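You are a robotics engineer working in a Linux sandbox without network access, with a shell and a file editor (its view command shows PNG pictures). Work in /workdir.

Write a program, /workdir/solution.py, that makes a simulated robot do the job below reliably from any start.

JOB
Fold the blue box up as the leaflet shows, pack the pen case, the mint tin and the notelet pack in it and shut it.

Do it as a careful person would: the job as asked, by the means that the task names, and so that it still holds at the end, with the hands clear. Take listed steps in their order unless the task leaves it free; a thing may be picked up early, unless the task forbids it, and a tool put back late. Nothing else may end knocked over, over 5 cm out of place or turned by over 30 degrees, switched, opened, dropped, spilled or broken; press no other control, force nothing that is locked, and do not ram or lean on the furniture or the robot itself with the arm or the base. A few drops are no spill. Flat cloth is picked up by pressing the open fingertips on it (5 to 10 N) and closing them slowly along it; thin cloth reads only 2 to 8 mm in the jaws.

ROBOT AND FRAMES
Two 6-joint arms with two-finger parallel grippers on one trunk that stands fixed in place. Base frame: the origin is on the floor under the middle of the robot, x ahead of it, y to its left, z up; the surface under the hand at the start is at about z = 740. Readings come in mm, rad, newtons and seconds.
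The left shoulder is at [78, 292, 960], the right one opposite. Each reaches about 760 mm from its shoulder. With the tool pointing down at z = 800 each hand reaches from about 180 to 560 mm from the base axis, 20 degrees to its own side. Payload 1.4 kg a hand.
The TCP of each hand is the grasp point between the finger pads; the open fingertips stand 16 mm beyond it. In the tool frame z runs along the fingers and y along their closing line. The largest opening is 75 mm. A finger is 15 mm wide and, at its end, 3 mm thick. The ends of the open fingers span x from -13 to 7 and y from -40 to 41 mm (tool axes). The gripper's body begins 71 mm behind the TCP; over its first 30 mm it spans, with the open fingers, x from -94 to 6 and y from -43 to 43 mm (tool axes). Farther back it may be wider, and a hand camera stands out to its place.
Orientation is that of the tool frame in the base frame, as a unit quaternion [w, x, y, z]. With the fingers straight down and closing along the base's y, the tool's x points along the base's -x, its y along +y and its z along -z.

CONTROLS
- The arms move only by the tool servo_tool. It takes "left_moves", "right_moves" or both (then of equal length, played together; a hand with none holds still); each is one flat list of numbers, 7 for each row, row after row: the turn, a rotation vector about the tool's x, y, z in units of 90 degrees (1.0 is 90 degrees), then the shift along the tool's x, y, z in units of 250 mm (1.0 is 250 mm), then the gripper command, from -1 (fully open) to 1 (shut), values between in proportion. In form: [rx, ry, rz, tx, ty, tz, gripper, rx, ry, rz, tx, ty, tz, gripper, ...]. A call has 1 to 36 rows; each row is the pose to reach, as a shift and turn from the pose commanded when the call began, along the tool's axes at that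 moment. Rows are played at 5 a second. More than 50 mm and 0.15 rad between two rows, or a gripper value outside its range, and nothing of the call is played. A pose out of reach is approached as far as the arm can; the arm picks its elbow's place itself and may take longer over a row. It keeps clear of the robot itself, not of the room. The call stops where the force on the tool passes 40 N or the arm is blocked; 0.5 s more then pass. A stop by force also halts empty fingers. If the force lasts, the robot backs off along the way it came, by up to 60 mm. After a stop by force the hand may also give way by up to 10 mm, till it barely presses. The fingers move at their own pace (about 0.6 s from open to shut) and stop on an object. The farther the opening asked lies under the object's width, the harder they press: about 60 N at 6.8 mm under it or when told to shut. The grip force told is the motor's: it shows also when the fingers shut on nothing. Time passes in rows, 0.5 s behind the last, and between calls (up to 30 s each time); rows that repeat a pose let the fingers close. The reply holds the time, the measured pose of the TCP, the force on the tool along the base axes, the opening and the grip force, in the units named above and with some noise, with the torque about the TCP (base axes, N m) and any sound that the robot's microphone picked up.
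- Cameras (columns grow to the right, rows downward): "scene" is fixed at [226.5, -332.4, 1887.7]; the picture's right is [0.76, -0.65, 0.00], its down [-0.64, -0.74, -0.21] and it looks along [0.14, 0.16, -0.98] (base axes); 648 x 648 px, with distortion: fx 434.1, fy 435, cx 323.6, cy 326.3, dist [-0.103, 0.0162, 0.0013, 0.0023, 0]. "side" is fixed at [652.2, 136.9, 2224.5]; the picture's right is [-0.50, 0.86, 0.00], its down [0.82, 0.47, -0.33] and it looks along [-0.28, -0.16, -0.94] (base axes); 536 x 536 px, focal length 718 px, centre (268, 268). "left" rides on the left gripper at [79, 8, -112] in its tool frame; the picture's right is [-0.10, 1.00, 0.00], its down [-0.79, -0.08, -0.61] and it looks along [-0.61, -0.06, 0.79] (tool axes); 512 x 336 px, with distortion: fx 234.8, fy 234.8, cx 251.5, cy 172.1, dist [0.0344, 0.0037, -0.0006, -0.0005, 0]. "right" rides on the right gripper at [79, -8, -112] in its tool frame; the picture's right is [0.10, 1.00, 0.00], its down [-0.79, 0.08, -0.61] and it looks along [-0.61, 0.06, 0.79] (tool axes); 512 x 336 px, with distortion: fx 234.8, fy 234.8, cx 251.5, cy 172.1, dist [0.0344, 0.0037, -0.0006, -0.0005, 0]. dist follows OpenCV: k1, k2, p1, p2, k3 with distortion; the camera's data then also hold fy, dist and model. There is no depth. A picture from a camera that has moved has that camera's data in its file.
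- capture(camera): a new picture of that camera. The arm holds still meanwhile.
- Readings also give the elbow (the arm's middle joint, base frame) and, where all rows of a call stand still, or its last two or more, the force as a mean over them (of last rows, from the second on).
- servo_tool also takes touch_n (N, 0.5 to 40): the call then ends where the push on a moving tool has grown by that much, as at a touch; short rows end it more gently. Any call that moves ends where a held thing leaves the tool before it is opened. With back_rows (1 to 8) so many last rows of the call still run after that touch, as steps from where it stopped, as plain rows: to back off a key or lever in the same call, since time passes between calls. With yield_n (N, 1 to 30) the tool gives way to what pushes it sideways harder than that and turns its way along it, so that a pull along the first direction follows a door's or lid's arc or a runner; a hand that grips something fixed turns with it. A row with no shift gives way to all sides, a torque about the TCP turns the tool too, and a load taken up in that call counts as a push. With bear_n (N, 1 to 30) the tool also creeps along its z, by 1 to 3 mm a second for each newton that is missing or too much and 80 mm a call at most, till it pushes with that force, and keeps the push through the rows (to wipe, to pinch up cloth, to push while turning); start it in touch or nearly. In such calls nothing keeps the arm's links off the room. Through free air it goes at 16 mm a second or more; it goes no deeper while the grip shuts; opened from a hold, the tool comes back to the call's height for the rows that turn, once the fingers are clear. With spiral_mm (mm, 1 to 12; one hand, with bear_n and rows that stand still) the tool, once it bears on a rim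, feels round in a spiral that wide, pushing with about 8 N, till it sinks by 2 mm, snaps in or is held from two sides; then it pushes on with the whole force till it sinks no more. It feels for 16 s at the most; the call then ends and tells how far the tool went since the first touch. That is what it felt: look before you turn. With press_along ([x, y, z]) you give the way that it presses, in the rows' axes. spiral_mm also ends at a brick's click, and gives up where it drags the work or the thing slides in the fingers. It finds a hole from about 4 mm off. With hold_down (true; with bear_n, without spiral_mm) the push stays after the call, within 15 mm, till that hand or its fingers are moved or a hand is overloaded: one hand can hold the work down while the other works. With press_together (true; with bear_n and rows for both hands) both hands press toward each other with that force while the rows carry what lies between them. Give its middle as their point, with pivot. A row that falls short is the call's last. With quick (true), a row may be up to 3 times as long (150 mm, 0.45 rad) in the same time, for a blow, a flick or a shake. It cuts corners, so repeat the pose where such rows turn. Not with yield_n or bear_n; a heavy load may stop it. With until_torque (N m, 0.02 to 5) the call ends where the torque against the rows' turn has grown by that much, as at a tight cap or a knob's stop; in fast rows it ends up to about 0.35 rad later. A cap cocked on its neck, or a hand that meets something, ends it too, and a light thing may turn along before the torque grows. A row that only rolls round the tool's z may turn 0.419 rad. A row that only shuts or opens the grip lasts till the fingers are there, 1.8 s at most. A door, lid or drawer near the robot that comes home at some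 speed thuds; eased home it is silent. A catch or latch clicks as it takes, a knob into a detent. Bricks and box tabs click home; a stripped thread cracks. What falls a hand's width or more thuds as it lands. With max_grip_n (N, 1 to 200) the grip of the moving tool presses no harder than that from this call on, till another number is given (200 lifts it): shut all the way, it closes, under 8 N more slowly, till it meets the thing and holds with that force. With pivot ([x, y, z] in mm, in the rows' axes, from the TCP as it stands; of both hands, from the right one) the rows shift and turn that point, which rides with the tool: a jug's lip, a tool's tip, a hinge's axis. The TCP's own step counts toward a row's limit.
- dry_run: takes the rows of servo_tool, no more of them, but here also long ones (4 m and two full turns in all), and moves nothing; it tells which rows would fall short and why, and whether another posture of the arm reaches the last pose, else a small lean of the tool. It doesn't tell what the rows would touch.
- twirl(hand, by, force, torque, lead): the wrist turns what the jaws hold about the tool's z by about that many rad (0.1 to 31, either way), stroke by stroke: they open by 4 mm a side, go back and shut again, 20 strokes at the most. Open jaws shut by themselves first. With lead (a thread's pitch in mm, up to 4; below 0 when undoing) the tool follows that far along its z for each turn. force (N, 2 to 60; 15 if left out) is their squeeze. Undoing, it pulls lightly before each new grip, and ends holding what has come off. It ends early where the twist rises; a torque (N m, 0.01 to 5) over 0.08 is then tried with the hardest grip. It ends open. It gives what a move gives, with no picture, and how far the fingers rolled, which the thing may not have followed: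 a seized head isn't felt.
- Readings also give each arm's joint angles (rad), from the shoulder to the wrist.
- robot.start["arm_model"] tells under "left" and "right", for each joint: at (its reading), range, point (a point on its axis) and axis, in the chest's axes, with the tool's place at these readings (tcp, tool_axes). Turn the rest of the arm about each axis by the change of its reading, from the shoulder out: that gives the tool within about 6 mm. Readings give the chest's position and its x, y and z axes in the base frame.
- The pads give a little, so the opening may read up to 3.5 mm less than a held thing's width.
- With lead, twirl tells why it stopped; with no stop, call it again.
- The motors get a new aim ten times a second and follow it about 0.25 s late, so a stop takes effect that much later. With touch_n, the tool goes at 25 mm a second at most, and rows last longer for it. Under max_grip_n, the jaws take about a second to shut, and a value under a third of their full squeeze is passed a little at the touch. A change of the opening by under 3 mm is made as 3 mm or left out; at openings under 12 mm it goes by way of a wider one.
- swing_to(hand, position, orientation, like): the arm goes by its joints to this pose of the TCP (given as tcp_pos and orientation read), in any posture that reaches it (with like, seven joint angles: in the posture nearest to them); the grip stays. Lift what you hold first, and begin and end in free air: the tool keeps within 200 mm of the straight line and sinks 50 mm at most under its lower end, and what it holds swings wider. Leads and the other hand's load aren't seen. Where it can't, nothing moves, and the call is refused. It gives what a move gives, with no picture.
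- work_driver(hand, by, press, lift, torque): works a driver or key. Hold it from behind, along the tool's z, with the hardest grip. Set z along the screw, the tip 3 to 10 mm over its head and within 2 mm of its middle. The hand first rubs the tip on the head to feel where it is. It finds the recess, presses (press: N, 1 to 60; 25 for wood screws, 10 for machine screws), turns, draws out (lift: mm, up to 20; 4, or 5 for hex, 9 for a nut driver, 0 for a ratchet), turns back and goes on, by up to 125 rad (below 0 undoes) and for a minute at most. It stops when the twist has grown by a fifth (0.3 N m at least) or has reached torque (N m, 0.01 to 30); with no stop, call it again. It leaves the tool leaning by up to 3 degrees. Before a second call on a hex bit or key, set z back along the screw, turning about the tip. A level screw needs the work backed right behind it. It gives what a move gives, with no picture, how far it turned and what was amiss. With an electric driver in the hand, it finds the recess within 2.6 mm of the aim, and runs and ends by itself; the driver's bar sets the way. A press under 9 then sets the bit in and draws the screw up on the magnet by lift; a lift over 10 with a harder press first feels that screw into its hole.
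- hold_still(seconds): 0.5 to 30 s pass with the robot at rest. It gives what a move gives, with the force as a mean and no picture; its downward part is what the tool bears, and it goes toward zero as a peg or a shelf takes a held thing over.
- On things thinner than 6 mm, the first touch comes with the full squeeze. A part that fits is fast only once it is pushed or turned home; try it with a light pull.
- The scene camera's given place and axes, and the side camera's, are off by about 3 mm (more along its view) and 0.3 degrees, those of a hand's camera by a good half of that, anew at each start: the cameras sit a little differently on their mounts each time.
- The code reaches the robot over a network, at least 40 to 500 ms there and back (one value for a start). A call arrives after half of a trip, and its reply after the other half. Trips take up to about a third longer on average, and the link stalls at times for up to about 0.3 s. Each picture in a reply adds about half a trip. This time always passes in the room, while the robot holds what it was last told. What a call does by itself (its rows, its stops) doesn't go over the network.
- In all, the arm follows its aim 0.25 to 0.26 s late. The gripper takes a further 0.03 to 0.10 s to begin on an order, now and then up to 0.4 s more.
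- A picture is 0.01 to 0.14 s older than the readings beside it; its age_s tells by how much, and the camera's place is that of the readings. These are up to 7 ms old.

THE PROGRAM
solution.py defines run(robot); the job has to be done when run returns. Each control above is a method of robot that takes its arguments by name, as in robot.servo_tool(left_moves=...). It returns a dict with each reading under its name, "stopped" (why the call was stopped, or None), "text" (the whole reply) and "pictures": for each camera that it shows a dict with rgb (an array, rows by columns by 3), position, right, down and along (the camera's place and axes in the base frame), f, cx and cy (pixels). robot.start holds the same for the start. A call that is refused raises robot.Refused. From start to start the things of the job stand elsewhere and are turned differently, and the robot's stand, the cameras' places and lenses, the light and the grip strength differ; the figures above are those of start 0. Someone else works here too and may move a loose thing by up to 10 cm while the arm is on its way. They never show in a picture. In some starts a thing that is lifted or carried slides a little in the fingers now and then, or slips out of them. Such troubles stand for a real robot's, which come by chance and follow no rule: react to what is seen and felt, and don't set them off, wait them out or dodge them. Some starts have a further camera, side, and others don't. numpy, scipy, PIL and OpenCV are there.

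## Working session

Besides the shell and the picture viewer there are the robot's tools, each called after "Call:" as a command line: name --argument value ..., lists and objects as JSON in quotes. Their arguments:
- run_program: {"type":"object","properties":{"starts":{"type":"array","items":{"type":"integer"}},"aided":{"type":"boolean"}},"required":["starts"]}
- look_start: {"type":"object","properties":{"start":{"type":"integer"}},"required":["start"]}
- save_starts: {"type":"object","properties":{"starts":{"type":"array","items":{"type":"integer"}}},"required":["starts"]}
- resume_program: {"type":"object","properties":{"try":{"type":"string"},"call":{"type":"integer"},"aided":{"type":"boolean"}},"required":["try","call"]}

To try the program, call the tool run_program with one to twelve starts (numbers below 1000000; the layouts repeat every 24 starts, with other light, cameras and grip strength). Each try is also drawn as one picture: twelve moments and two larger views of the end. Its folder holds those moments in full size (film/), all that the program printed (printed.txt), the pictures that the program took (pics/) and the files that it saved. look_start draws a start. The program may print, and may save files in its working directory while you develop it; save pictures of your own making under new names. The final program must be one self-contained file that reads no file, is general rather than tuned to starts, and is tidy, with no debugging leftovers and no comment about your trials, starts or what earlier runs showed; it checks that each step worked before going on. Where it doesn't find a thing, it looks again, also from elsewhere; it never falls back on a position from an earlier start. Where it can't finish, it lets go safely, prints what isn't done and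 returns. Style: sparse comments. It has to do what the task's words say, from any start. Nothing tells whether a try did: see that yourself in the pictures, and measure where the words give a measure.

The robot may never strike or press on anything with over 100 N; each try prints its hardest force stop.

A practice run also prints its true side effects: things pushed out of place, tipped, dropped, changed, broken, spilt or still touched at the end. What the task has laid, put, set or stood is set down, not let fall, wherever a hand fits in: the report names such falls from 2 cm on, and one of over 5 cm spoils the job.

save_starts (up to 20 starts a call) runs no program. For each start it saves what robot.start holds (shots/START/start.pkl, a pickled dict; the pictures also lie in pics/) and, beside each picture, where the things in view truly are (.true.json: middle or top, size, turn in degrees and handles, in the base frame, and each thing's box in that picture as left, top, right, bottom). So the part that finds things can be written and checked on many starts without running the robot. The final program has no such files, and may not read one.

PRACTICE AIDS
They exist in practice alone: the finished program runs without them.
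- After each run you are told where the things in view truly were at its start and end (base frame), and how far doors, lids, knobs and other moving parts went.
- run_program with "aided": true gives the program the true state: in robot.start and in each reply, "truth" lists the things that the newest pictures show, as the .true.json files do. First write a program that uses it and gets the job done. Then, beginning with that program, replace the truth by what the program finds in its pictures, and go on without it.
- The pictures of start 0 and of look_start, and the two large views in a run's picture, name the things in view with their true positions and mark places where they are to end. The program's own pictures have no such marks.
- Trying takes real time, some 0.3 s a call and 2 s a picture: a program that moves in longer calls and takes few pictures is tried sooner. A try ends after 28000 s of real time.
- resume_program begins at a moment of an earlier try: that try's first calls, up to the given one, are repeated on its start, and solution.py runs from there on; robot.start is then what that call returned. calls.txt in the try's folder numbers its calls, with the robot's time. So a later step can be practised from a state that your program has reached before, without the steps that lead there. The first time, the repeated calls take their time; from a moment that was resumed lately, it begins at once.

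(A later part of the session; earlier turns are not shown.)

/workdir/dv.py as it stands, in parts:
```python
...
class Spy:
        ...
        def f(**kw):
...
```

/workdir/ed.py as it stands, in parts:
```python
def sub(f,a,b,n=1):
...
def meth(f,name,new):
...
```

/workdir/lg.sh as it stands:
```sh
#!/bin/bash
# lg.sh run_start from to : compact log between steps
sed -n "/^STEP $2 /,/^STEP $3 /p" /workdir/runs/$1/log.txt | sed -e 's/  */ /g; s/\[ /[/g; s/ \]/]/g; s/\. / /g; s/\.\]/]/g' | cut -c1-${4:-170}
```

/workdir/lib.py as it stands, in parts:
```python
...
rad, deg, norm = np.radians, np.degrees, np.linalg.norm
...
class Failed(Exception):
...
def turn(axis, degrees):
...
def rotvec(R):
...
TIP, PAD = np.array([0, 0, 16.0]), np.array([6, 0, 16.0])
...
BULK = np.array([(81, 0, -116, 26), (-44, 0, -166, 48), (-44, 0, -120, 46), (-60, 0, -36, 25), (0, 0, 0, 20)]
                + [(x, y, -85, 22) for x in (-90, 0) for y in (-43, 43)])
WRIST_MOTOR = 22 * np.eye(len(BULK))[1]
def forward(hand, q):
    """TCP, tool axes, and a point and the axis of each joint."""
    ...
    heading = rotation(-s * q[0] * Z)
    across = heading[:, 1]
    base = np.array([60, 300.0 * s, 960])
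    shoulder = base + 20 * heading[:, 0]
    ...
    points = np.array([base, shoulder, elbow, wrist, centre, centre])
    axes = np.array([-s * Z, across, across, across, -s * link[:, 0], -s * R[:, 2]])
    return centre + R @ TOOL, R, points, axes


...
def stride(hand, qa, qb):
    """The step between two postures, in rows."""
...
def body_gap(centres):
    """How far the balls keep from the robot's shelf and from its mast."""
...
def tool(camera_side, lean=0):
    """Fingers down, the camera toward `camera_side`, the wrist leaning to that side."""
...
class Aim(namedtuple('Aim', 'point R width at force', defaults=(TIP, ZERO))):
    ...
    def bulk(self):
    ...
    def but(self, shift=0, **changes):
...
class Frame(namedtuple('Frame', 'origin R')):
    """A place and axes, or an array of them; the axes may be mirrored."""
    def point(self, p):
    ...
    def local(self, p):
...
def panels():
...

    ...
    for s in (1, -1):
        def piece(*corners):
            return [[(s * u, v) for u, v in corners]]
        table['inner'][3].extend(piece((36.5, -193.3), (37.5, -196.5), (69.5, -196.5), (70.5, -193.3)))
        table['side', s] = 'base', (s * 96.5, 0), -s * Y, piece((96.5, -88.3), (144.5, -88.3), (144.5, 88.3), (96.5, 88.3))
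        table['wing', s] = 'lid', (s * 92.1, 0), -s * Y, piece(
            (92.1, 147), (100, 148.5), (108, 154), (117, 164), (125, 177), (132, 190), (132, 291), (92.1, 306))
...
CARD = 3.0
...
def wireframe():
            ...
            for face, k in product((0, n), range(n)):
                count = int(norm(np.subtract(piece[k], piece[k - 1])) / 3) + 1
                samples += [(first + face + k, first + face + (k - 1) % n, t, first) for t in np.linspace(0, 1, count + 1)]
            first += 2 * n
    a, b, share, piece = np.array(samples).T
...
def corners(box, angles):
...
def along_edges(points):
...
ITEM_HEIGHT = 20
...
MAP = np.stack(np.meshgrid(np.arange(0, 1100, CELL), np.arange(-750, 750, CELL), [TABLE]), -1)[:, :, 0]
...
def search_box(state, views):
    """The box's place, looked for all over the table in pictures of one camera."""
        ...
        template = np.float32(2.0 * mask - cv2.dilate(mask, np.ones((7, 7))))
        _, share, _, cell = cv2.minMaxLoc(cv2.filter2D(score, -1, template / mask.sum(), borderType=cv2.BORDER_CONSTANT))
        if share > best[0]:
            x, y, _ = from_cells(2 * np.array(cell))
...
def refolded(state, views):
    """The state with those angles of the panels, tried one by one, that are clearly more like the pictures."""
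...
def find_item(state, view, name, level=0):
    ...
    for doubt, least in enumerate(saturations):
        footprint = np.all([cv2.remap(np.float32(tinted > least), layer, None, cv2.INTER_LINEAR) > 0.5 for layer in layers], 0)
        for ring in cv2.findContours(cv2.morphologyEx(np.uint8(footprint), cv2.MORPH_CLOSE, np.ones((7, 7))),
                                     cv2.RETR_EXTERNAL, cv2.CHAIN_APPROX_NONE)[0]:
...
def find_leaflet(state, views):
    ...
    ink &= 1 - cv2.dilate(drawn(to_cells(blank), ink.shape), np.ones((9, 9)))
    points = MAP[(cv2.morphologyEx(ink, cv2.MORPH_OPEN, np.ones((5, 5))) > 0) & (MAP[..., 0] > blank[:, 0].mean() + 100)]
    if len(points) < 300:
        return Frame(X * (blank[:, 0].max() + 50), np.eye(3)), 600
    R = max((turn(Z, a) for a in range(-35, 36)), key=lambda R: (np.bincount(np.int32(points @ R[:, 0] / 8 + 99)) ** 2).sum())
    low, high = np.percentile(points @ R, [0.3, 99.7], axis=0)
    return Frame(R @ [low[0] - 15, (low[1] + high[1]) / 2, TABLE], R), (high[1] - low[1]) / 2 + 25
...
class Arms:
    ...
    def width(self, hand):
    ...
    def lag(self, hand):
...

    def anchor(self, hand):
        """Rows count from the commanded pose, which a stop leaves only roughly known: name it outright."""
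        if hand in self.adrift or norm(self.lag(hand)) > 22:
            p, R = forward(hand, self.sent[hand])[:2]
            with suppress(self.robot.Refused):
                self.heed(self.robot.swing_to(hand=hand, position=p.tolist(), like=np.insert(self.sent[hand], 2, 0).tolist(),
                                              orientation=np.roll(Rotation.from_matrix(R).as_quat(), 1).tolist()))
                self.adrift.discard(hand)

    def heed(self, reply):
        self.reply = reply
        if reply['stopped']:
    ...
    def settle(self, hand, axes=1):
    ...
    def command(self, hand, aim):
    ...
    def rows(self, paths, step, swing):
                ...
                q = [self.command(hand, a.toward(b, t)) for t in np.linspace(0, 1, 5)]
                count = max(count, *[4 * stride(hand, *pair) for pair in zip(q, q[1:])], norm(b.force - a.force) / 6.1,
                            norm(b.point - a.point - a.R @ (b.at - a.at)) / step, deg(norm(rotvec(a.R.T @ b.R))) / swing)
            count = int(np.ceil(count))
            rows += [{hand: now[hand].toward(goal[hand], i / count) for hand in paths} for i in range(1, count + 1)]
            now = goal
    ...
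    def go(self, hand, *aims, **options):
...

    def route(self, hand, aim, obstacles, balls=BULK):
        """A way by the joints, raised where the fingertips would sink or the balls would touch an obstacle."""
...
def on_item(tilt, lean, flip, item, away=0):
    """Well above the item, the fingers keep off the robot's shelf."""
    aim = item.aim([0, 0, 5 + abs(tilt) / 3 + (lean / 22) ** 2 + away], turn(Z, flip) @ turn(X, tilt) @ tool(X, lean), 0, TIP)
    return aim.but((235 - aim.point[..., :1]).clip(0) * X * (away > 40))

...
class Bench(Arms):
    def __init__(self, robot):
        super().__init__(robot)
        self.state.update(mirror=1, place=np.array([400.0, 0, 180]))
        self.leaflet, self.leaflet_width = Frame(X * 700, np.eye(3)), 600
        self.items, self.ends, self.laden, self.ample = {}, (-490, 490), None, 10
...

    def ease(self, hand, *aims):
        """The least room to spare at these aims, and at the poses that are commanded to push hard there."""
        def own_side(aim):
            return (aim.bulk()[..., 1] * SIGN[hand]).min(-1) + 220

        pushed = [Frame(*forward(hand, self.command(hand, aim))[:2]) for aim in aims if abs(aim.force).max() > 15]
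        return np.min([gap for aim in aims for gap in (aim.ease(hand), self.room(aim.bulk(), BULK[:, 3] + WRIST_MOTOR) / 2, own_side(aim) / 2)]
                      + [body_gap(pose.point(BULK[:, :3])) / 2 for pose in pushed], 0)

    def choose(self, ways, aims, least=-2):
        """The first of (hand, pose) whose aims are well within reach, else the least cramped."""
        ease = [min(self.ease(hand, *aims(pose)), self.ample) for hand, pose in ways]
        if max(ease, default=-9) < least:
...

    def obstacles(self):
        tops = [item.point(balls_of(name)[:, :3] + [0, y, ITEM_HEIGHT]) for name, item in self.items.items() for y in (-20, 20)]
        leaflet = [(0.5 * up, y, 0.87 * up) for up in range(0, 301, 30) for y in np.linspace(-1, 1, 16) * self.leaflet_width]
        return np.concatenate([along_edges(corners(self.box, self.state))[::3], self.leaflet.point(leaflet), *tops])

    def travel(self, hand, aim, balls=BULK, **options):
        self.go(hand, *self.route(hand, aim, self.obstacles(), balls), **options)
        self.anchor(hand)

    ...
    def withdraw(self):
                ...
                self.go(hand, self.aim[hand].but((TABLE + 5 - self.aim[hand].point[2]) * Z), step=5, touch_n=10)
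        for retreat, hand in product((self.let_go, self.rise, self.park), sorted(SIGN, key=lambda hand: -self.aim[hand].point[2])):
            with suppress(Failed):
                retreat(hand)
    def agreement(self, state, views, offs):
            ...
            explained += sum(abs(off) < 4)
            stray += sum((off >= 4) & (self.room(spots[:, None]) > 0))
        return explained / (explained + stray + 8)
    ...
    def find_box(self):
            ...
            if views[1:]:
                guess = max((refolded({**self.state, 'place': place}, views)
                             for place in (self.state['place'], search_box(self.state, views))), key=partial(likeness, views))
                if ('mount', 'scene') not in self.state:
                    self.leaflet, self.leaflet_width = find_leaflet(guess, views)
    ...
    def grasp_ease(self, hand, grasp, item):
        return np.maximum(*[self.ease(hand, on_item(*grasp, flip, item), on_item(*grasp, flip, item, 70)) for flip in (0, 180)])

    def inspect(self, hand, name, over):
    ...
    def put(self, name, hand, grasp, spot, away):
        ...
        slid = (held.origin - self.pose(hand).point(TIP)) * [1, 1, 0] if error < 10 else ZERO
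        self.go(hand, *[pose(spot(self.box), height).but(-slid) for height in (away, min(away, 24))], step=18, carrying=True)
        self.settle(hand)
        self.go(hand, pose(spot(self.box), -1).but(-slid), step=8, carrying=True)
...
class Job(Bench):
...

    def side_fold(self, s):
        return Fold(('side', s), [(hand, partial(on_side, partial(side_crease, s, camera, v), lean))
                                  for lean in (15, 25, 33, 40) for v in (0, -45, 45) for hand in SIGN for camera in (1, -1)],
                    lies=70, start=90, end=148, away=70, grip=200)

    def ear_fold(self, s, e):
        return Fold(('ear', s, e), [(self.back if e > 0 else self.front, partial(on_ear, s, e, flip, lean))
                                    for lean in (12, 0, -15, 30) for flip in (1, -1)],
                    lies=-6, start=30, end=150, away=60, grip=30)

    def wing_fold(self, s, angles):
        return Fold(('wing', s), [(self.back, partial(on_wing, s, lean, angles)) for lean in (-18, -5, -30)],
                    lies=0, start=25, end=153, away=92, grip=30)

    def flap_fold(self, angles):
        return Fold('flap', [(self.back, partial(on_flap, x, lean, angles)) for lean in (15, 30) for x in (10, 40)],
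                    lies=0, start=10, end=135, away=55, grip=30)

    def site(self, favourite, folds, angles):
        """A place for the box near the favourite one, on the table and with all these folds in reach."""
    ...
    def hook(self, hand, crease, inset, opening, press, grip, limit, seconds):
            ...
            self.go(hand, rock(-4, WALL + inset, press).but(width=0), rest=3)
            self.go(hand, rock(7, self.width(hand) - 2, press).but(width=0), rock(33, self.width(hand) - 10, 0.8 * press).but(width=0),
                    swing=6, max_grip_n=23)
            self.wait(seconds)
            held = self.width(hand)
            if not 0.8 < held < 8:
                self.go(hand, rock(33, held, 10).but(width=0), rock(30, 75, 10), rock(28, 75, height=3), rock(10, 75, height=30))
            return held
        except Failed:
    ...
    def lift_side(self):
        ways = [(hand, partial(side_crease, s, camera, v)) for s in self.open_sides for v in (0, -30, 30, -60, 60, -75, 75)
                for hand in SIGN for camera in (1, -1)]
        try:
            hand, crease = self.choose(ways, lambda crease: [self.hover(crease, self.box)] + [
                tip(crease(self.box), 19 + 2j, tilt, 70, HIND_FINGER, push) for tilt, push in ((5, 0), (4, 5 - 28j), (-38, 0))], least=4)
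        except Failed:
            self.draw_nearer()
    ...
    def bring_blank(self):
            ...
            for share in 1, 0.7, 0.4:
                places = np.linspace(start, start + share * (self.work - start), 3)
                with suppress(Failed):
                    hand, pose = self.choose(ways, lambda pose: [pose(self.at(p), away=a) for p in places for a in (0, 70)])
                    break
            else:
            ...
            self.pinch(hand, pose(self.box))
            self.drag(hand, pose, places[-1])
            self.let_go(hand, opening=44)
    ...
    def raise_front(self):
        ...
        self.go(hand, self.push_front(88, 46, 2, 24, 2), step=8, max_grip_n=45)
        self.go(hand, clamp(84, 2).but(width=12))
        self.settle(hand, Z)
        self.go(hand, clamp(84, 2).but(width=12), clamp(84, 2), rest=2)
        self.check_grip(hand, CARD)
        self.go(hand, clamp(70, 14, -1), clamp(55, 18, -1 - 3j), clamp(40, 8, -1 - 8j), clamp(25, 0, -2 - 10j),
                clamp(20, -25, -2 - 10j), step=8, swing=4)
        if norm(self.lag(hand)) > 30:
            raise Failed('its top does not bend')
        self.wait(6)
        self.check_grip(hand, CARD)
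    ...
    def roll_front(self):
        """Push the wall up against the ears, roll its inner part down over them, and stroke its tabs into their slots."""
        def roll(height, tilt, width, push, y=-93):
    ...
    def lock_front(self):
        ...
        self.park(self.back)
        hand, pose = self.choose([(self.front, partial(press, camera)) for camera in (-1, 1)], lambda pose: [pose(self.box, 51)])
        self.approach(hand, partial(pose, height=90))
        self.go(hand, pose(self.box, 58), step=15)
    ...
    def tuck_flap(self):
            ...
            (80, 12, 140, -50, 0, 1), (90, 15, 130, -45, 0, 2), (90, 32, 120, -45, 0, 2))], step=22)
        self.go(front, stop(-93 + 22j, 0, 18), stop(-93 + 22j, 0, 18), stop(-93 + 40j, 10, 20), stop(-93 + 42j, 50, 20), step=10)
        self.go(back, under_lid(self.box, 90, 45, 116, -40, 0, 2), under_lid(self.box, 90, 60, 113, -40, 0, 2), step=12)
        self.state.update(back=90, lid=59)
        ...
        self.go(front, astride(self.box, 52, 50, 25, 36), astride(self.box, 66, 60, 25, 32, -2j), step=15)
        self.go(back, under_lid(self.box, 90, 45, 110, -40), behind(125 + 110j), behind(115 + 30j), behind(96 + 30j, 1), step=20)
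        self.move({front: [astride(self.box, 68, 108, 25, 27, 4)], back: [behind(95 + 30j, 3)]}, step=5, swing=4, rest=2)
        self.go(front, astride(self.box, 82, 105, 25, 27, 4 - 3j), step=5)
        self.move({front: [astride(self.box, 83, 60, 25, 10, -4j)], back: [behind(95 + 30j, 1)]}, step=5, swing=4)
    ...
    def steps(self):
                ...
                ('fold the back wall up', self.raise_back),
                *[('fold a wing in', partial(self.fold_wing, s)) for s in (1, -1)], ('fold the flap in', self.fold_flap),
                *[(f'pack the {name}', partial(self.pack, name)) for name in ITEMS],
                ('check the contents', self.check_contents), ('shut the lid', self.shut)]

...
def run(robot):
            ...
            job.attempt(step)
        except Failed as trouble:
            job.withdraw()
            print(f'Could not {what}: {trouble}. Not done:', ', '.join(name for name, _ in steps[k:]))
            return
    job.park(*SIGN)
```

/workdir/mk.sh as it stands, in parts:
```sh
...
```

```bash
cd /workdir && cp lib.py lib_v4.py && python3 - <<'E'
from ed import *
sub('p1.py',"    across = heading[:, 1]\n","    level = heading[:, 1]\n")
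sub('p1.py',"[-s * Z, across, across, across,","[-s * Z, level, level, level,")

sub('p2.py',"""        def piece(*corners):
            return [[(s * u, v) for u, v in corners]]
""","""        def piece(*points):
            return [[(s * u, v) for u, v in points]]
""")
sub('p2.py',"-s * Y, piece((96.5, -88.3), (144.5, -88.3)","-s * Y, piece(\n            (96.5, -88.3), (144.5, -88.3)")
sub('p2.py',"""                count = int(norm(np.subtract(piece[k], piece[k - 1])) / 3) + 1
                samples += [(first + face + k, first + face + (k - 1) % n, t, first) for t in np.linspace(0, 1, count + 1)]
""","""                shares = np.linspace(0, 1, int(norm(np.subtract(piece[k], piece[k - 1])) / 3) + 2)
                samples += [(first + face + k, first + face + (k - 1) % n, t, first) for t in shares]
""")
sub('p2.py',"""        _, share, _, cell = cv2.minMaxLoc(cv2.filter2D(score, -1, template / mask.sum(), borderType=cv2.BORDER_CONSTANT))
""","""        shares = cv2.filter2D(score, -1, template / mask.sum(), borderType=cv2.BORDER_CONSTANT)
        _, share, _, cell = cv2.minMaxLoc(shares)
""")
sub('p2.py',"""        footprint = np.all([cv2.remap(np.float32(tinted > least), layer, None, cv2.INTER_LINEAR) > 0.5 for layer in layers], 0)
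""","""        mask = np.float32(tinted > least)
        footprint = np.all([cv2.remap(mask, layer, None, cv2.INTER_LINEAR) > 0.5 for layer in layers], 0)
""")
sub('p2.py',"""    points = MAP[(cv2.morphologyEx(ink, cv2.MORPH_OPEN, np.ones((5, 5))) > 0) & (MAP[..., 0] > blank[:, 0].mean() + 100)]
""","""    ink = cv2.morphologyEx(ink, cv2.MORPH_OPEN, np.ones((5, 5)))
    points = MAP[(ink > 0) & (MAP[..., 0] > blank[:, 0].mean() + 100)]
""")
sub('p2.py',"range(-35, 36)), key=lambda R:","range(-35, 36)),\n            key=lambda R:")

meth('p3.py','anchor','''
    def anchor(self, hand):
        """Rows count from the commanded pose, which a stop leaves only roughly known: name it outright."""
        if hand in self.adrift or norm(self.lag(hand)) > 22:
            p, R = forward(hand, self.sent[hand])[:2]
            quaternion = np.roll(Rotation.from_matrix(R).as_quat(), 1)
            with suppress(self.robot.Refused):
                self.heed(self.robot.swing_to(hand=hand, position=p.tolist(), orientation=quaternion.tolist(),
                                              like=np.insert(self.sent[hand], 2, 0).tolist()))
                self.adrift.discard(hand)
''')
sub('p3.py',"""                count = max(count, *[4 * stride(hand, *pair) for pair in zip(q, q[1:])], norm(b.force - a.force) / 6.1,
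                            norm(b.point - a.point - a.R @ (b.at - a.at)) / step, deg(norm(rotvec(a.R.T @ b.R))) / swing)
""","""                count = max(count, *[4 * stride(hand, *pair) for pair in zip(q, q[1:])],
                            norm(b.point - a.point - a.R @ (b.at - a.at)) / step,
                            deg(norm(rotvec(a.R.T @ b.R))) / swing, norm(b.force - a.force) / 6.1)
""")
sub('p3.py',"""    aim = item.aim([0, 0, 5 + abs(tilt) / 3 + (lean / 22) ** 2 + away], turn(Z, flip) @ turn(X, tilt) @ tool(X, lean), 0, TIP)
""","""    height = 5 + abs(tilt) / 3 + (lean / 22) ** 2 + away
    aim = item.aim([0, 0, height], turn(Z, flip) @ turn(X, tilt) @ tool(X, lean), 0, TIP)
""")

sub('p4.py',"""        self.state.update(mirror=1, place=np.array([400.0, 0, 180]))
""","""        # Till they are seen, box and leaflet count as obstacles straight ahead.
        self.state.update(mirror=1, place=np.array([400.0, 0, 180]))
""")
meth('p4.py','ease','''
    def ease(self, hand, *aims):
        """The least room to spare at these aims, and at the poses that are commanded to push hard there."""
        gaps = []
        for aim in aims:
            own_side = (aim.bulk()[..., 1] * SIGN[hand]).min(-1) + 220
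            gaps += [aim.ease(hand), self.room(aim.bulk(), BULK[:, 3] + WRIST_MOTOR) / 2, own_side / 2]
            if abs(aim.force).max() > 15:
                commanded = Frame(*forward(hand, self.command(hand, aim))[:2])
                gaps.append(body_gap(commanded.point(BULK[:, :3])) / 2)
        return np.min(gaps, 0)
''')
meth('p4.py','obstacles','''
    def obstacles(self):
        tops = [item.point(balls_of(name)[:, :3] + [0, y, ITEM_HEIGHT])
                for name, item in self.items.items() for y in (-20, 20)]
        leaflet = [(0.5 * up, y, 0.87 * up)
                   for up in range(0, 301, 30) for y in np.linspace(-1, 1, 16) * self.leaflet_width]
        return np.concatenate([along_edges(corners(self.box, self.state))[::3], self.leaflet.point(leaflet), *tops])
''')
sub('p4.py',"""        for retreat, hand in product((self.let_go, self.rise, self.park), sorted(SIGN, key=lambda hand: -self.aim[hand].point[2])):
""","""        upper_first = sorted(SIGN, key=lambda hand: -self.aim[hand].point[2])
        for retreat, hand in product((self.let_go, self.rise, self.park), upper_first):
""")
sub('p4.py',"stray += sum((off >= 4) & (self.room(spots[:, None]) > 0))","stray += sum((off >= 4) & (self.room(spots[:, None]) > 0) & (self.leaflet.local(spots)[:, 0] < 0))")
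sub('p4.py',"""                guess = max((refolded({**self.state, 'place': place}, views)
                             for place in (self.state['place'], search_box(self.state, views))), key=partial(likeness, views))
""","""                places = self.state['place'], search_box(self.state, views)
                guesses = [refolded({**self.state, 'place': place}, views) for place in places]
                guess = max(guesses, key=partial(likeness, views))
""")
sub('p4.py',"on_item(*grasp, flip, item, 70)) for flip in (0, 180)])","on_item(*grasp, flip, item, 70))\n                            for flip in (0, 180)])")
sub('p4.py',"for height in (away, min(away, 24))], step=18, carrying=True)","for height in (away, min(away, 24))],\n                step=18, carrying=True)")

meth('p5.py','side_fold','''
    def side_fold(self, s):
        ways = [(hand, partial(on_side, partial(side_crease, s, camera, v), lean))
                for lean, v, hand, camera in product((15, 25, 33, 40), (0, -45, 45), SIGN, (1, -1))]
        return Fold(('side', s), ways, lies=70, start=90, end=148, away=70, grip=200)
''')
meth('p5.py','ear_fold','''
    def ear_fold(self, s, e):
        ways = [(self.back if e > 0 else self.front, partial(on_ear, s, e, flip, lean))
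                for lean in (12, 0, -15, 30) for flip in (1, -1)]
        return Fold(('ear', s, e), ways, lies=-6, start=30, end=150, away=60, grip=30)
''')
meth('p5.py','wing_fold','''
    def wing_fold(self, s, angles):
        ways = [(self.back, partial(on_wing, s, lean, angles)) for lean in (-18, -5, -30)]
        return Fold(('wing', s), ways, lies=0, start=25, end=153, away=92, grip=30)
''')
meth('p5.py','flap_fold','''
    def flap_fold(self, angles):
        ways = [(self.back, partial(on_flap, x, lean, angles)) for lean in (15, 30) for x in (10, 40)]
        return Fold('flap', ways, lies=0, start=10, end=135, away=55, grip=30)
''')
sub('p5.py',"""            self.go(hand, rock(7, self.width(hand) - 2, press).but(width=0), rock(33, self.width(hand) - 10, 0.8 * press).but(width=0),
                    swing=6, max_grip_n=23)
""","""            span = self.width(hand)
            self.go(hand, rock(7, span - 2, press).but(width=0), rock(33, span - 10, 0.8 * press).but(width=0),
                    swing=6, max_grip_n=23)
""")
sub('p5.py',"rock(30, 75, 10), rock(28, 75, height=3), rock(10, 75, height=30))","rock(30, 75, 10),\n                        rock(28, 75, height=3), rock(10, 75, height=30))")
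sub('p5.py',"""        ways = [(hand, partial(side_crease, s, camera, v)) for s in self.open_sides for v in (0, -30, 30, -60, 60, -75, 75)
                for hand in SIGN for camera in (1, -1)]
        try:
            hand, crease = self.choose(ways, lambda crease: [self.hover(crease, self.box)] + [
                tip(crease(self.box), 19 + 2j, tilt, 70, HIND_FINGER, push) for tilt, push in ((5, 0), (4, 5 - 28j), (-38, 0))], least=4)
""","""        def extremes(crease):
            return [self.hover(crease, self.box)] + [tip(crease(self.box), 19 + 2j, tilt, 70, HIND_FINGER, push)
                                                     for tilt, push in ((5, 0), (4, 5 - 28j), (-38, 0))]

        ways = [(hand, partial(side_crease, s, camera, v))
                for s, v, hand, camera in product(self.open_sides, (0, -30, 30, -60, 60, -75, 75), SIGN, (1, -1))]
        try:
            hand, crease = self.choose(ways, extremes, least=4)
""")
sub('p5.py',"""                places = np.linspace(start, start + share * (self.work - start), 3)
                with suppress(Failed):
                    hand, pose = self.choose(ways, lambda pose: [pose(self.at(p), away=a) for p in places for a in (0, 70)])
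""","""                goal = start + share * (self.work - start)
                stops = list(product(map(self.at, np.linspace(start, goal, 3)), (0, 70)))
                with suppress(Failed):
                    hand, pose = self.choose(ways, lambda pose: [pose(box, away=away) for box, away in stops])
""")
sub('p5.py',"self.drag(hand, pose, places[-1])","self.drag(hand, pose, goal)")
sub('p5.py','"""Push the wall up against the ears, roll its inner part down over them, and stroke its tabs into their slots."""','"""Push the wall against the ears, roll its inner part down over them, and stroke its tabs into the slots."""')
sub('p5.py',"""        hand, pose = self.choose([(self.front, partial(press, camera)) for camera in (-1, 1)], lambda pose: [pose(self.box, 51)])
""","""        ways = [(self.front, partial(press, camera)) for camera in (-1, 1)]
        hand, pose = self.choose(ways, lambda pose: [pose(self.box, 51)])
""")
sub('p5.py',"stop(-93 + 40j, 10, 20), stop(-93 + 42j, 50, 20), step=10)","\n                stop(-93 + 40j, 10, 20), stop(-93 + 42j, 50, 20), step=10)")
sub('p5.py',"behind(125 + 110j), behind(115 + 30j)","\n                behind(125 + 110j), behind(115 + 30j)")
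sub('p5.py',"back: [behind(95 + 30j, 3)]}, step=5, swing=4, rest=2)","back: [behind(95 + 30j, 3)]},\n                  step=5, swing=4, rest=2)")
sub('p5.py'," ('fold the flap in', self.fold_flap),","\n                ('fold the flap in', self.fold_flap),")
sub('p5.py',"('shut the lid', self.shut)]","('shut the lid', self.shut),\n                ('take the hands away', partial(self.park, *SIGN))]")
sub('p5.py',"""        self.go(hand, clamp(84, 2).but(width=12))
        self.settle(hand, Z)
        self.go(hand, clamp(84, 2).but(width=12), clamp(84, 2), rest=2)
        self.check_grip(hand, CARD)
        self.go(hand, clamp(70, 14, -1), clamp(55, 18, -1 - 3j), clamp(40, 8, -1 - 8j), clamp(25, 0, -2 - 10j),
                clamp(20, -25, -2 - 10j), step=8, swing=4)
        if norm(self.lag(hand)) > 30:
            raise Failed('its top does not bend')
""","""        for higher in HIGHER:
            upright = clamp(84, 2).but(higher * Z)
            self.go(hand, upright.but(width=12))
            self.settle(hand, Z)
            self.go(hand, upright.but(width=12), upright, rest=2)
            self.check_grip(hand, CARD)
            self.go(hand, clamp(70, 14, -1), clamp(55, 18, -1 - 3j), clamp(40, 8, -1 - 8j), clamp(25, 0, -2 - 10j),
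                    clamp(20, -25, -2 - 10j), step=8, swing=4)
            if norm(self.lag(hand)) < 30:
                break
            self.go(hand, upright, upright.but(width=12), upright.but(5 * Z, width=12), step=8, swing=4)
        else:
            raise Failed('its top does not bend')
""".replace('HIGHER','0, 3, 5'))
sub('p5.py',"""        except Failed as trouble:
            job.withdraw()
            print(f'Could not {what}: {trouble}. Not done:', ', '.join(name for name, _ in steps[k:]))
            return
    job.park(*SIGN)
""","""        except (Failed, robot.Refused) as trouble:
            job.withdraw()
            print(f'Could not {what}: {trouble}. Not done:', ', '.join(name for name, _ in steps[k:]))
            return
""")
import re
s=open('p5.py').read(); open('p5.py','w').write(re.sub(r' +\n','\n',s))
E
./mk.sh ''; awk 'length>120{print FILENAME":"FNR": "length": "$0}' lib.py; python3 -c "import lib"; cat mock.py | head -70; cat ms.sh
```

```text
import sys,runpy,os,numpy as np,dev,p1
from p1 import forward,inverse,rotation,SIGN
class M:
    Refused=RuntimeError; mock=True
    def __init__(s,n):
        s.start=dev.start(n); s.T=dev.truth(n); s.start['truth']=list(s.T.values()); s.layout=n
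        s.p={h:forward(h,np.delete(s.start[h+'_joint angles'],2))[:2] for h in SIGN}; s.w={h:75 for h in SIGN}; s.n=0; s.t=0
    def rep(s):
        r=dict(s.start); r['text']=''; s.n+=1; r['time']=s.t
        for h in SIGN: r[h+'_joint angles']=np.insert(inverse(h,*s.p[h]),2,0); r[h+'_tcp_pos']=s.p[h][0]; r[h+'_gripper_width']=s.w[h]
        return r
    def servo_tool(s,**k):
        for h in SIGN:
            if h+'_moves' in k:
                m=np.reshape(k[h+'_moves'],(-1,7)); p,R=s.p[h]; r=m[-1]; m0=np.r_[np.zeros((1,7)),m]
                assert np.linalg.norm(np.diff(m0,axis=0)[:,3:6],axis=1).max()<0.2 and len(m)<=36
                assert max(np.linalg.norm(p1.rotvec(rotation(a[:3]*np.pi/2).T@rotation(b[:3]*np.pi/2))) for a,b in zip(m0,m))<0.15
                s.p[h]=(p+R@r[3:6]*250,R@rotation(r[:3]*np.pi/2)); s.w[h]=(1-r[6])*37.5
        s.t+=len(m)/5+.7
        return s.rep()
    def swing_to(s,**k): return s.rep()
    def capture(s,camera): return s.start
    def hold_still(s,seconds): assert .5<=seconds<=30; s.t+=seconds; return s.rep()
if __name__=='__main__':
    src=os.path.abspath('solution.py'); os.makedirs('/tmp/mock',exist_ok=True); os.chdir('/tmp/mock')
    if os.path.exists('log.txt'): os.remove('log.txt')
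    for n in (range(24) if sys.argv[1]=='all' else map(int,sys.argv[1:])):
        m=M(n); runpy.run_path(src)['run'](m); print('mock ok',n,'calls',m.n,'time',int(m.t))
#!/bin/bash
./mk.sh ''; python3 mock.py "$@" >/dev/null 2>&1; cut -c1-150 /tmp/mock/log.txt | grep -v "^   look\|  put \|END ok\|plan" | sed 's/edge.*//' | tr '\n' ' ' | sed 's/=========/|/g; s/  */ /g' | cut -c1-1500; echo; grep -c "END ok" /tmp/mock/log.txt
```

```bash
cd /workdir && (cat lib_v4.py; echo; echo "STOP=None;RESUME=None;TRACE=();NORETRY=99"; cat dv.py) > /tmp/old_sol.py && cp solution.py /tmp/new_sol.py && cat > cmp.py <<'E'
import mock,runpy,os,numpy as np,sys
from multiprocessing import Pool
def one(n):
    out=[]
    for src in('/tmp/old_sol.py','/tmp/new_sol.py'):
        os.chdir('/workdir'); m=mock.M(n); rec=[]; f=m.servo_tool
        def g(**k): rec.append(k); return f(**k)
        m.servo_tool=g; os.makedirs('/tmp/mock%d'%n,exist_ok=True); os.chdir('/tmp/mock%d'%n); runpy.run_path(src)['run'](m); out.append(rec)
    a,b=out
    return n,len(a),len(b),all(x.keys()==y.keys() and all(np.shape(x[k])==np.shape(y[k]) and np.allclose(x[k],y[k]) for k in x) for x,y in zip(a,b))
if __name__=='__main__': print(Pool(4).map(one,[0,3,5,7,12,15,21,23]))
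E
OMP_NUM_THREADS=1 timeout 560 python3 cmp.py; tail -n1 /tmp/mock{0,3,5,7,12,15,21,23}/log.txt | grep -v '^$' | paste - -
```

```text
[(0, 296, 296, True), (3, 294, 294, True), (5, 293, 293, True), (7, 285, 285, True), (12, 305, 305, True), (15, 305, 305, True), (21, 297, 297, True), (23, 296, 296, True)]
==> /tmp/mock0/log.txt <==	END ok 318 t 711 real 33
==> /tmp/mock3/log.txt <==	END ok 316 t 703 real 34
==> /tmp/mock5/log.txt <==	END ok 315 t 707 real 33
==> /tmp/mock7/log.txt <==	END ok 307 t 692 real 33
==> /tmp/mock12/log.txt <==	END ok 327 t 737 real 33
==> /tmp/mock15/log.txt <==	END ok 327 t 733 real 33
==> /tmp/mock21/log.txt <==	END ok 319 t 714 real 31
==> /tmp/mock23/log.txt <==	END ok 318 t 716 real 31
```

```bash
cd /workdir && for d in runs/065_start*; do echo $d $(wc -l < $d/calls.txt) $(grep END $d/log.txt) swing $(grep -c swing_to $d/calls.txt) refused $(grep -ci refus $d/calls.txt); done; grep -i -m5 refus runs/065_start60/calls.txt; head -12 runs/065_start60/calls.txt; grep -n swing runs/065_start60/calls.txt | head -50 | tr '\n' ';'
```

```text
runs/065_start48 521 END ok 519 t 950 real 1851 swing 10 refused 0
runs/065_start49 607 END ok 605 t 1097 real 2022 swing 13 refused 0
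runs/065_start50 665 END ok 663 t 1111 real 2156 swing 15 refused 0
runs/065_start52 539 END ok 537 t 902 real 1788 swing 9 refused 0
runs/065_start54 497 END ok 495 t 1004 real 1891 swing 7 refused 0
runs/065_start56 530 END ok 528 t 843 real 1657 swing 9 refused 0
runs/065_start57 595 END ok 593 t 1099 real 2062 swing 10 refused 0
runs/065_start58 547 END ok 545 t 1024 real 1924 swing 8 refused 0
runs/065_start60 584 END ok 582 t 991 real 1953 swing 7 refused 0
runs/065_start63 543 END ok 541 t 947 real 1838 swing 6 refused 0
runs/065_start67 516 END ok 514 t 930 real 1822 swing 7 refused 0
runs/065_start92 485 END ok 483 t 818 real 1650 swing 4 refused 0
1 1.9 s servo_tool
2 2.0 s capture
3 4.4 s servo_tool
4 4.5 s capture
5 11.8 s servo_tool
6 12.6 s swing_to
7 12.7 s capture
8 15.4 s servo_tool
9 15.5 s capture
10 19.0 s servo_tool
11 19.1 s capture
12 22.5 s servo_tool
6:6 12.6 s swing_to;22:22 43.7 s swing_to;169:169 278.2 s swing_to;181:181 294.2 s swing_to;209:209 342.6 s swing_to;405:405 694.5 s swing_to;425:425 717.7 s swing_to;
```

```bash
cd /workdir && grep "STEP 12" runs/065_start92/log.txt runs/065_start50/log.txt && ./mk.sh 'STOP=15;RESUME=("065_start92",12)' && sed -i 's/for higher in 0, 3, 5:/for higher in -6, 0, 3:/' solution.py && grep -n "for higher" solution.py
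```

```text
runs/065_start92/log.txt:STEP 12 fold the front wall up call 265 t 449 real 864
runs/065_start50/log.txt:STEP 12 fold the front wall up call 355 t 567 real 1037
1253:        for higher in -6, 0, 3:
```

Call:
resume_program --try "065_start92" --call 265

```text
start 92: the program ran to its end; ended at 549 s after 58 calls; force stops 0; side effects: none; picture: runs/066_start92/film.png
truly, at the start (base frame, mm): blue box middle [264.0, 14.0, 741.0], turned 179.0 degrees; pen case middle [342.0, -526.0, 750.0], turned -137.0 degrees; blue box inside top [263.0, 12.0, 743.0], turned 179.0 degrees; mint tin middle [400.0, 295.0, 750.0], turned 35.0 degrees; notelet pack middle [258.0, 317.0, 749.0], turned -81.0 degrees; blue box inner wall middle [268.0, 184.0, 741.0], turned to 0.0 degrees (shut 90.0, open 0.0); blue box wall top middle [267.0, 157.0, 741.0], turned to -0.0 degrees (shut 90.0, open 0.0); blue box left front ear middle [387.0, 129.0, 741.0], turned to -0.0 degrees (shut 90.0, open 0.0); blue box front wall middle [266.0, 130.0, 741.0], turned to -0.0 degrees (shut 90.0, open 0.0); blue box back wall middle [261.0, -102.0, 741.0], turned to -0.0 degrees (shut 90.0, open 0.0); blue box right front ear middle [146.0, 134.0, 741.0], turned to -0.0 degrees (shut 90.0, open 0.0); blue box left side middle [384.0, 11.0, 741.0], turned to 0.0 degrees (shut 90.0, open 0.0); blue box lid middle [258.0, -212.0, 741.0], turned to 0.0 degrees (shut 90.0, open 0.0); blue box left back ear middle [381.0, -104.0, 741.0], turned to 0.0 degrees (shut 90.0, open 0.0); blue box right lid wing middle [147.0, -213.0, 741.0], turned to 0.0 degrees (shut 90.0, open 0.0); blue box right side middle [143.0, 17.0, 741.0], turned to 0.0 degrees (shut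 90.0, open 0.0)
truly, at the end (base frame, mm): blue box middle [359.0, 3.0, 741.0], turned 172.0 degrees; pen case middle [342.0, -526.0, 750.0], turned -137.0 degrees; blue box inside top [359.0, 1.0, 743.0], turned 172.0 degrees; mint tin middle [398.0, 317.0, 750.0], turned 0.0 degrees; notelet pack middle [258.0, 317.0, 749.0], turned -81.0 degrees; blue box wall top middle [371.0, 91.0, 790.0], turned to 88.6 degrees (shut 90.0, open 0.0); blue box inner wall middle [370.0, 87.0, 766.0], turned to 90.5 degrees (shut 90.0, open 0.0); blue box front wall middle [371.0, 94.0, 766.0], turned to 89.4 degrees (shut 90.0, open 0.0); blue box left front ear middle [438.0, 81.0, 766.0], turned to 89.6 degrees (shut 90.0, open 0.0); blue box right side middle [263.0, 16.0, 766.0], turned to 89.1 degrees (shut 90.0, open 0.0); blue box left side middle [455.0, -10.0, 766.0], turned to 89.1 degrees (shut 90.0, open 0.0); blue box right back ear middle [278.0, -76.0, 766.0], turned to 88.7 degrees (shut 90.0, open 0.0); blue box left back ear middle [416.0, -95.0, 766.0], turned to 87.8 degrees (shut 90.0, open 0.0); blue box back wall middle [343.0, -112.0, 742.0], turned to 0.0 degrees (shut 90.0, open 0.0); blue box lid flap middle [314.0, -326.0, 742.0], turned to 0.0 degrees (shut 90.0, open 0.0); blue box right lid wing middle [218.0, -210.0, 742.0], turned to 0.2 degrees (shut 90.0, open 0.0)
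truly, parts that move: blue box inner wall turns from 90 (shut) to 0 (open) degrees: 0 at the start, 0 to 110.2 on the way, 90.5 at the end; blue box wall top turns from 90 (shut) to 0 (open) degrees: -0 at the start, -0 to 97.8 on the way, 88.6 at the end; blue box left front ear turns from 90 (shut) to 0 (open) degrees: -0 at the start, -22.1 to 149.6 on the way, 89.6 at the end; blue box front wall turns from 90 (shut) to 0 (open) degrees: -0 at the start, -0.1 to 91 on the way, 89.4 at the end; blue box back wall turns from 90 (shut) to 0 (open) degrees: -0 at the start, -0.6 to 0.4 on the way, 0 at the end; blue box right front ear turns from 90 (shut) to 0 (open) degrees: -0 at the start, -17.5 to 149.1 on the way, 89.6 at the end; blue box left side turns from 90 (shut) to 0 (open) degrees: 0 at the start, 0 to 145.6 on the way, 89.1 at the end; blue box lid turns from 90 (shut) to 0 (open) degrees: 0 at the start, -0.3 to 0.1 on the way, -0.1 at the end
```

```bash
cd /workdir && ./lg.sh 066_start92 12 13 | tail -n +6
```

```text
 277 raise_front l at [9.4 -208.2 13.8] lag [-0.6 -0.2 1.8] F [0 1 1] w 40.0 0
 278 raise_front l at [8.1 -91.2 62] lag [-1.9 3.8 4.6] F [2 -4 0] w 40.1 0
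 279 raise_front l at [7.2 -91 55.5] lag [-2.8 3.7 8.1] F [0 -1 4] w 24.6 0
 280 raise_front l at [9.2 -101.4 46.3] lag [-0.8 -4.9 4.5] F [0 -1 2] w 12.0 0
 281 raise_front l at [9.6 -96.2 39.9] lag [-0.4 0.2 -1.8] F [1 0 3] w 2.6 53
 282 raise_front l at [8.2 -95.4 39.6] lag [-1.8 39.9 19.2] F [6 4 26] w 3.5 52
 283 raise_front l at [13.1 -101.5 37.2] lag [3.1 -5.1 -9.6] F [0 0 -2] w 12.7 0
 284 raise_front l at [13.3 -101.6 38.1] lag [3.3 -5.2 -9.6] F [0 -1 -1] w 12.7 0
 285 raise_front l at [13.7 -98 44.9] lag [3.7 -1.5 -2.8] F [0 0 -4] w 2.5 53
 286 raise_front l at [15.8 -138.1 14.9] lag [5.8 -2.8 -5.5] F [4 -4 8] w 2.3 53
 288 raise_front l at [13.6 -130.5 31.9] lag [3.6 -1.3 0] F [-3 2 -1] w 40.3 0
 289 raise_front l at [11.7 -130.6 111.8] lag [1.7 -1.4 -0] F [2 0 -2] w 40.3 0
STEP 13 fold the inner wall down call 289 t 496 real 91
```

```bash
cd /workdir && sed -i 's/upright.but(5 \* Z, width=12)/upright.but(18 * Z, width=12)/' p5.py && ./mk.sh '' && cp lib.py solution.py && mkdir -p bak/v5 && cp p?.py lib.py bak/v5/ && python3 -c "import solution" && grep -n "18 \* Z" solution.py && tail -14 solution.py
```

```text
1263:            self.go(hand, upright, upright.but(width=12), upright.but(18 * Z, width=12), step=8, swing=4)
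                self.find_box()
        step()


def run(robot):
    job = Job(robot)
    steps = job.steps()
    for k, (what, step) in enumerate(steps):
        try:
            job.attempt(step)
        except (Failed, robot.Refused) as trouble:
            job.withdraw()
            print(f'Could not {what}: {trouble}. Not done:', ', '.join(name for name, _ in steps[k:]))
            return
```

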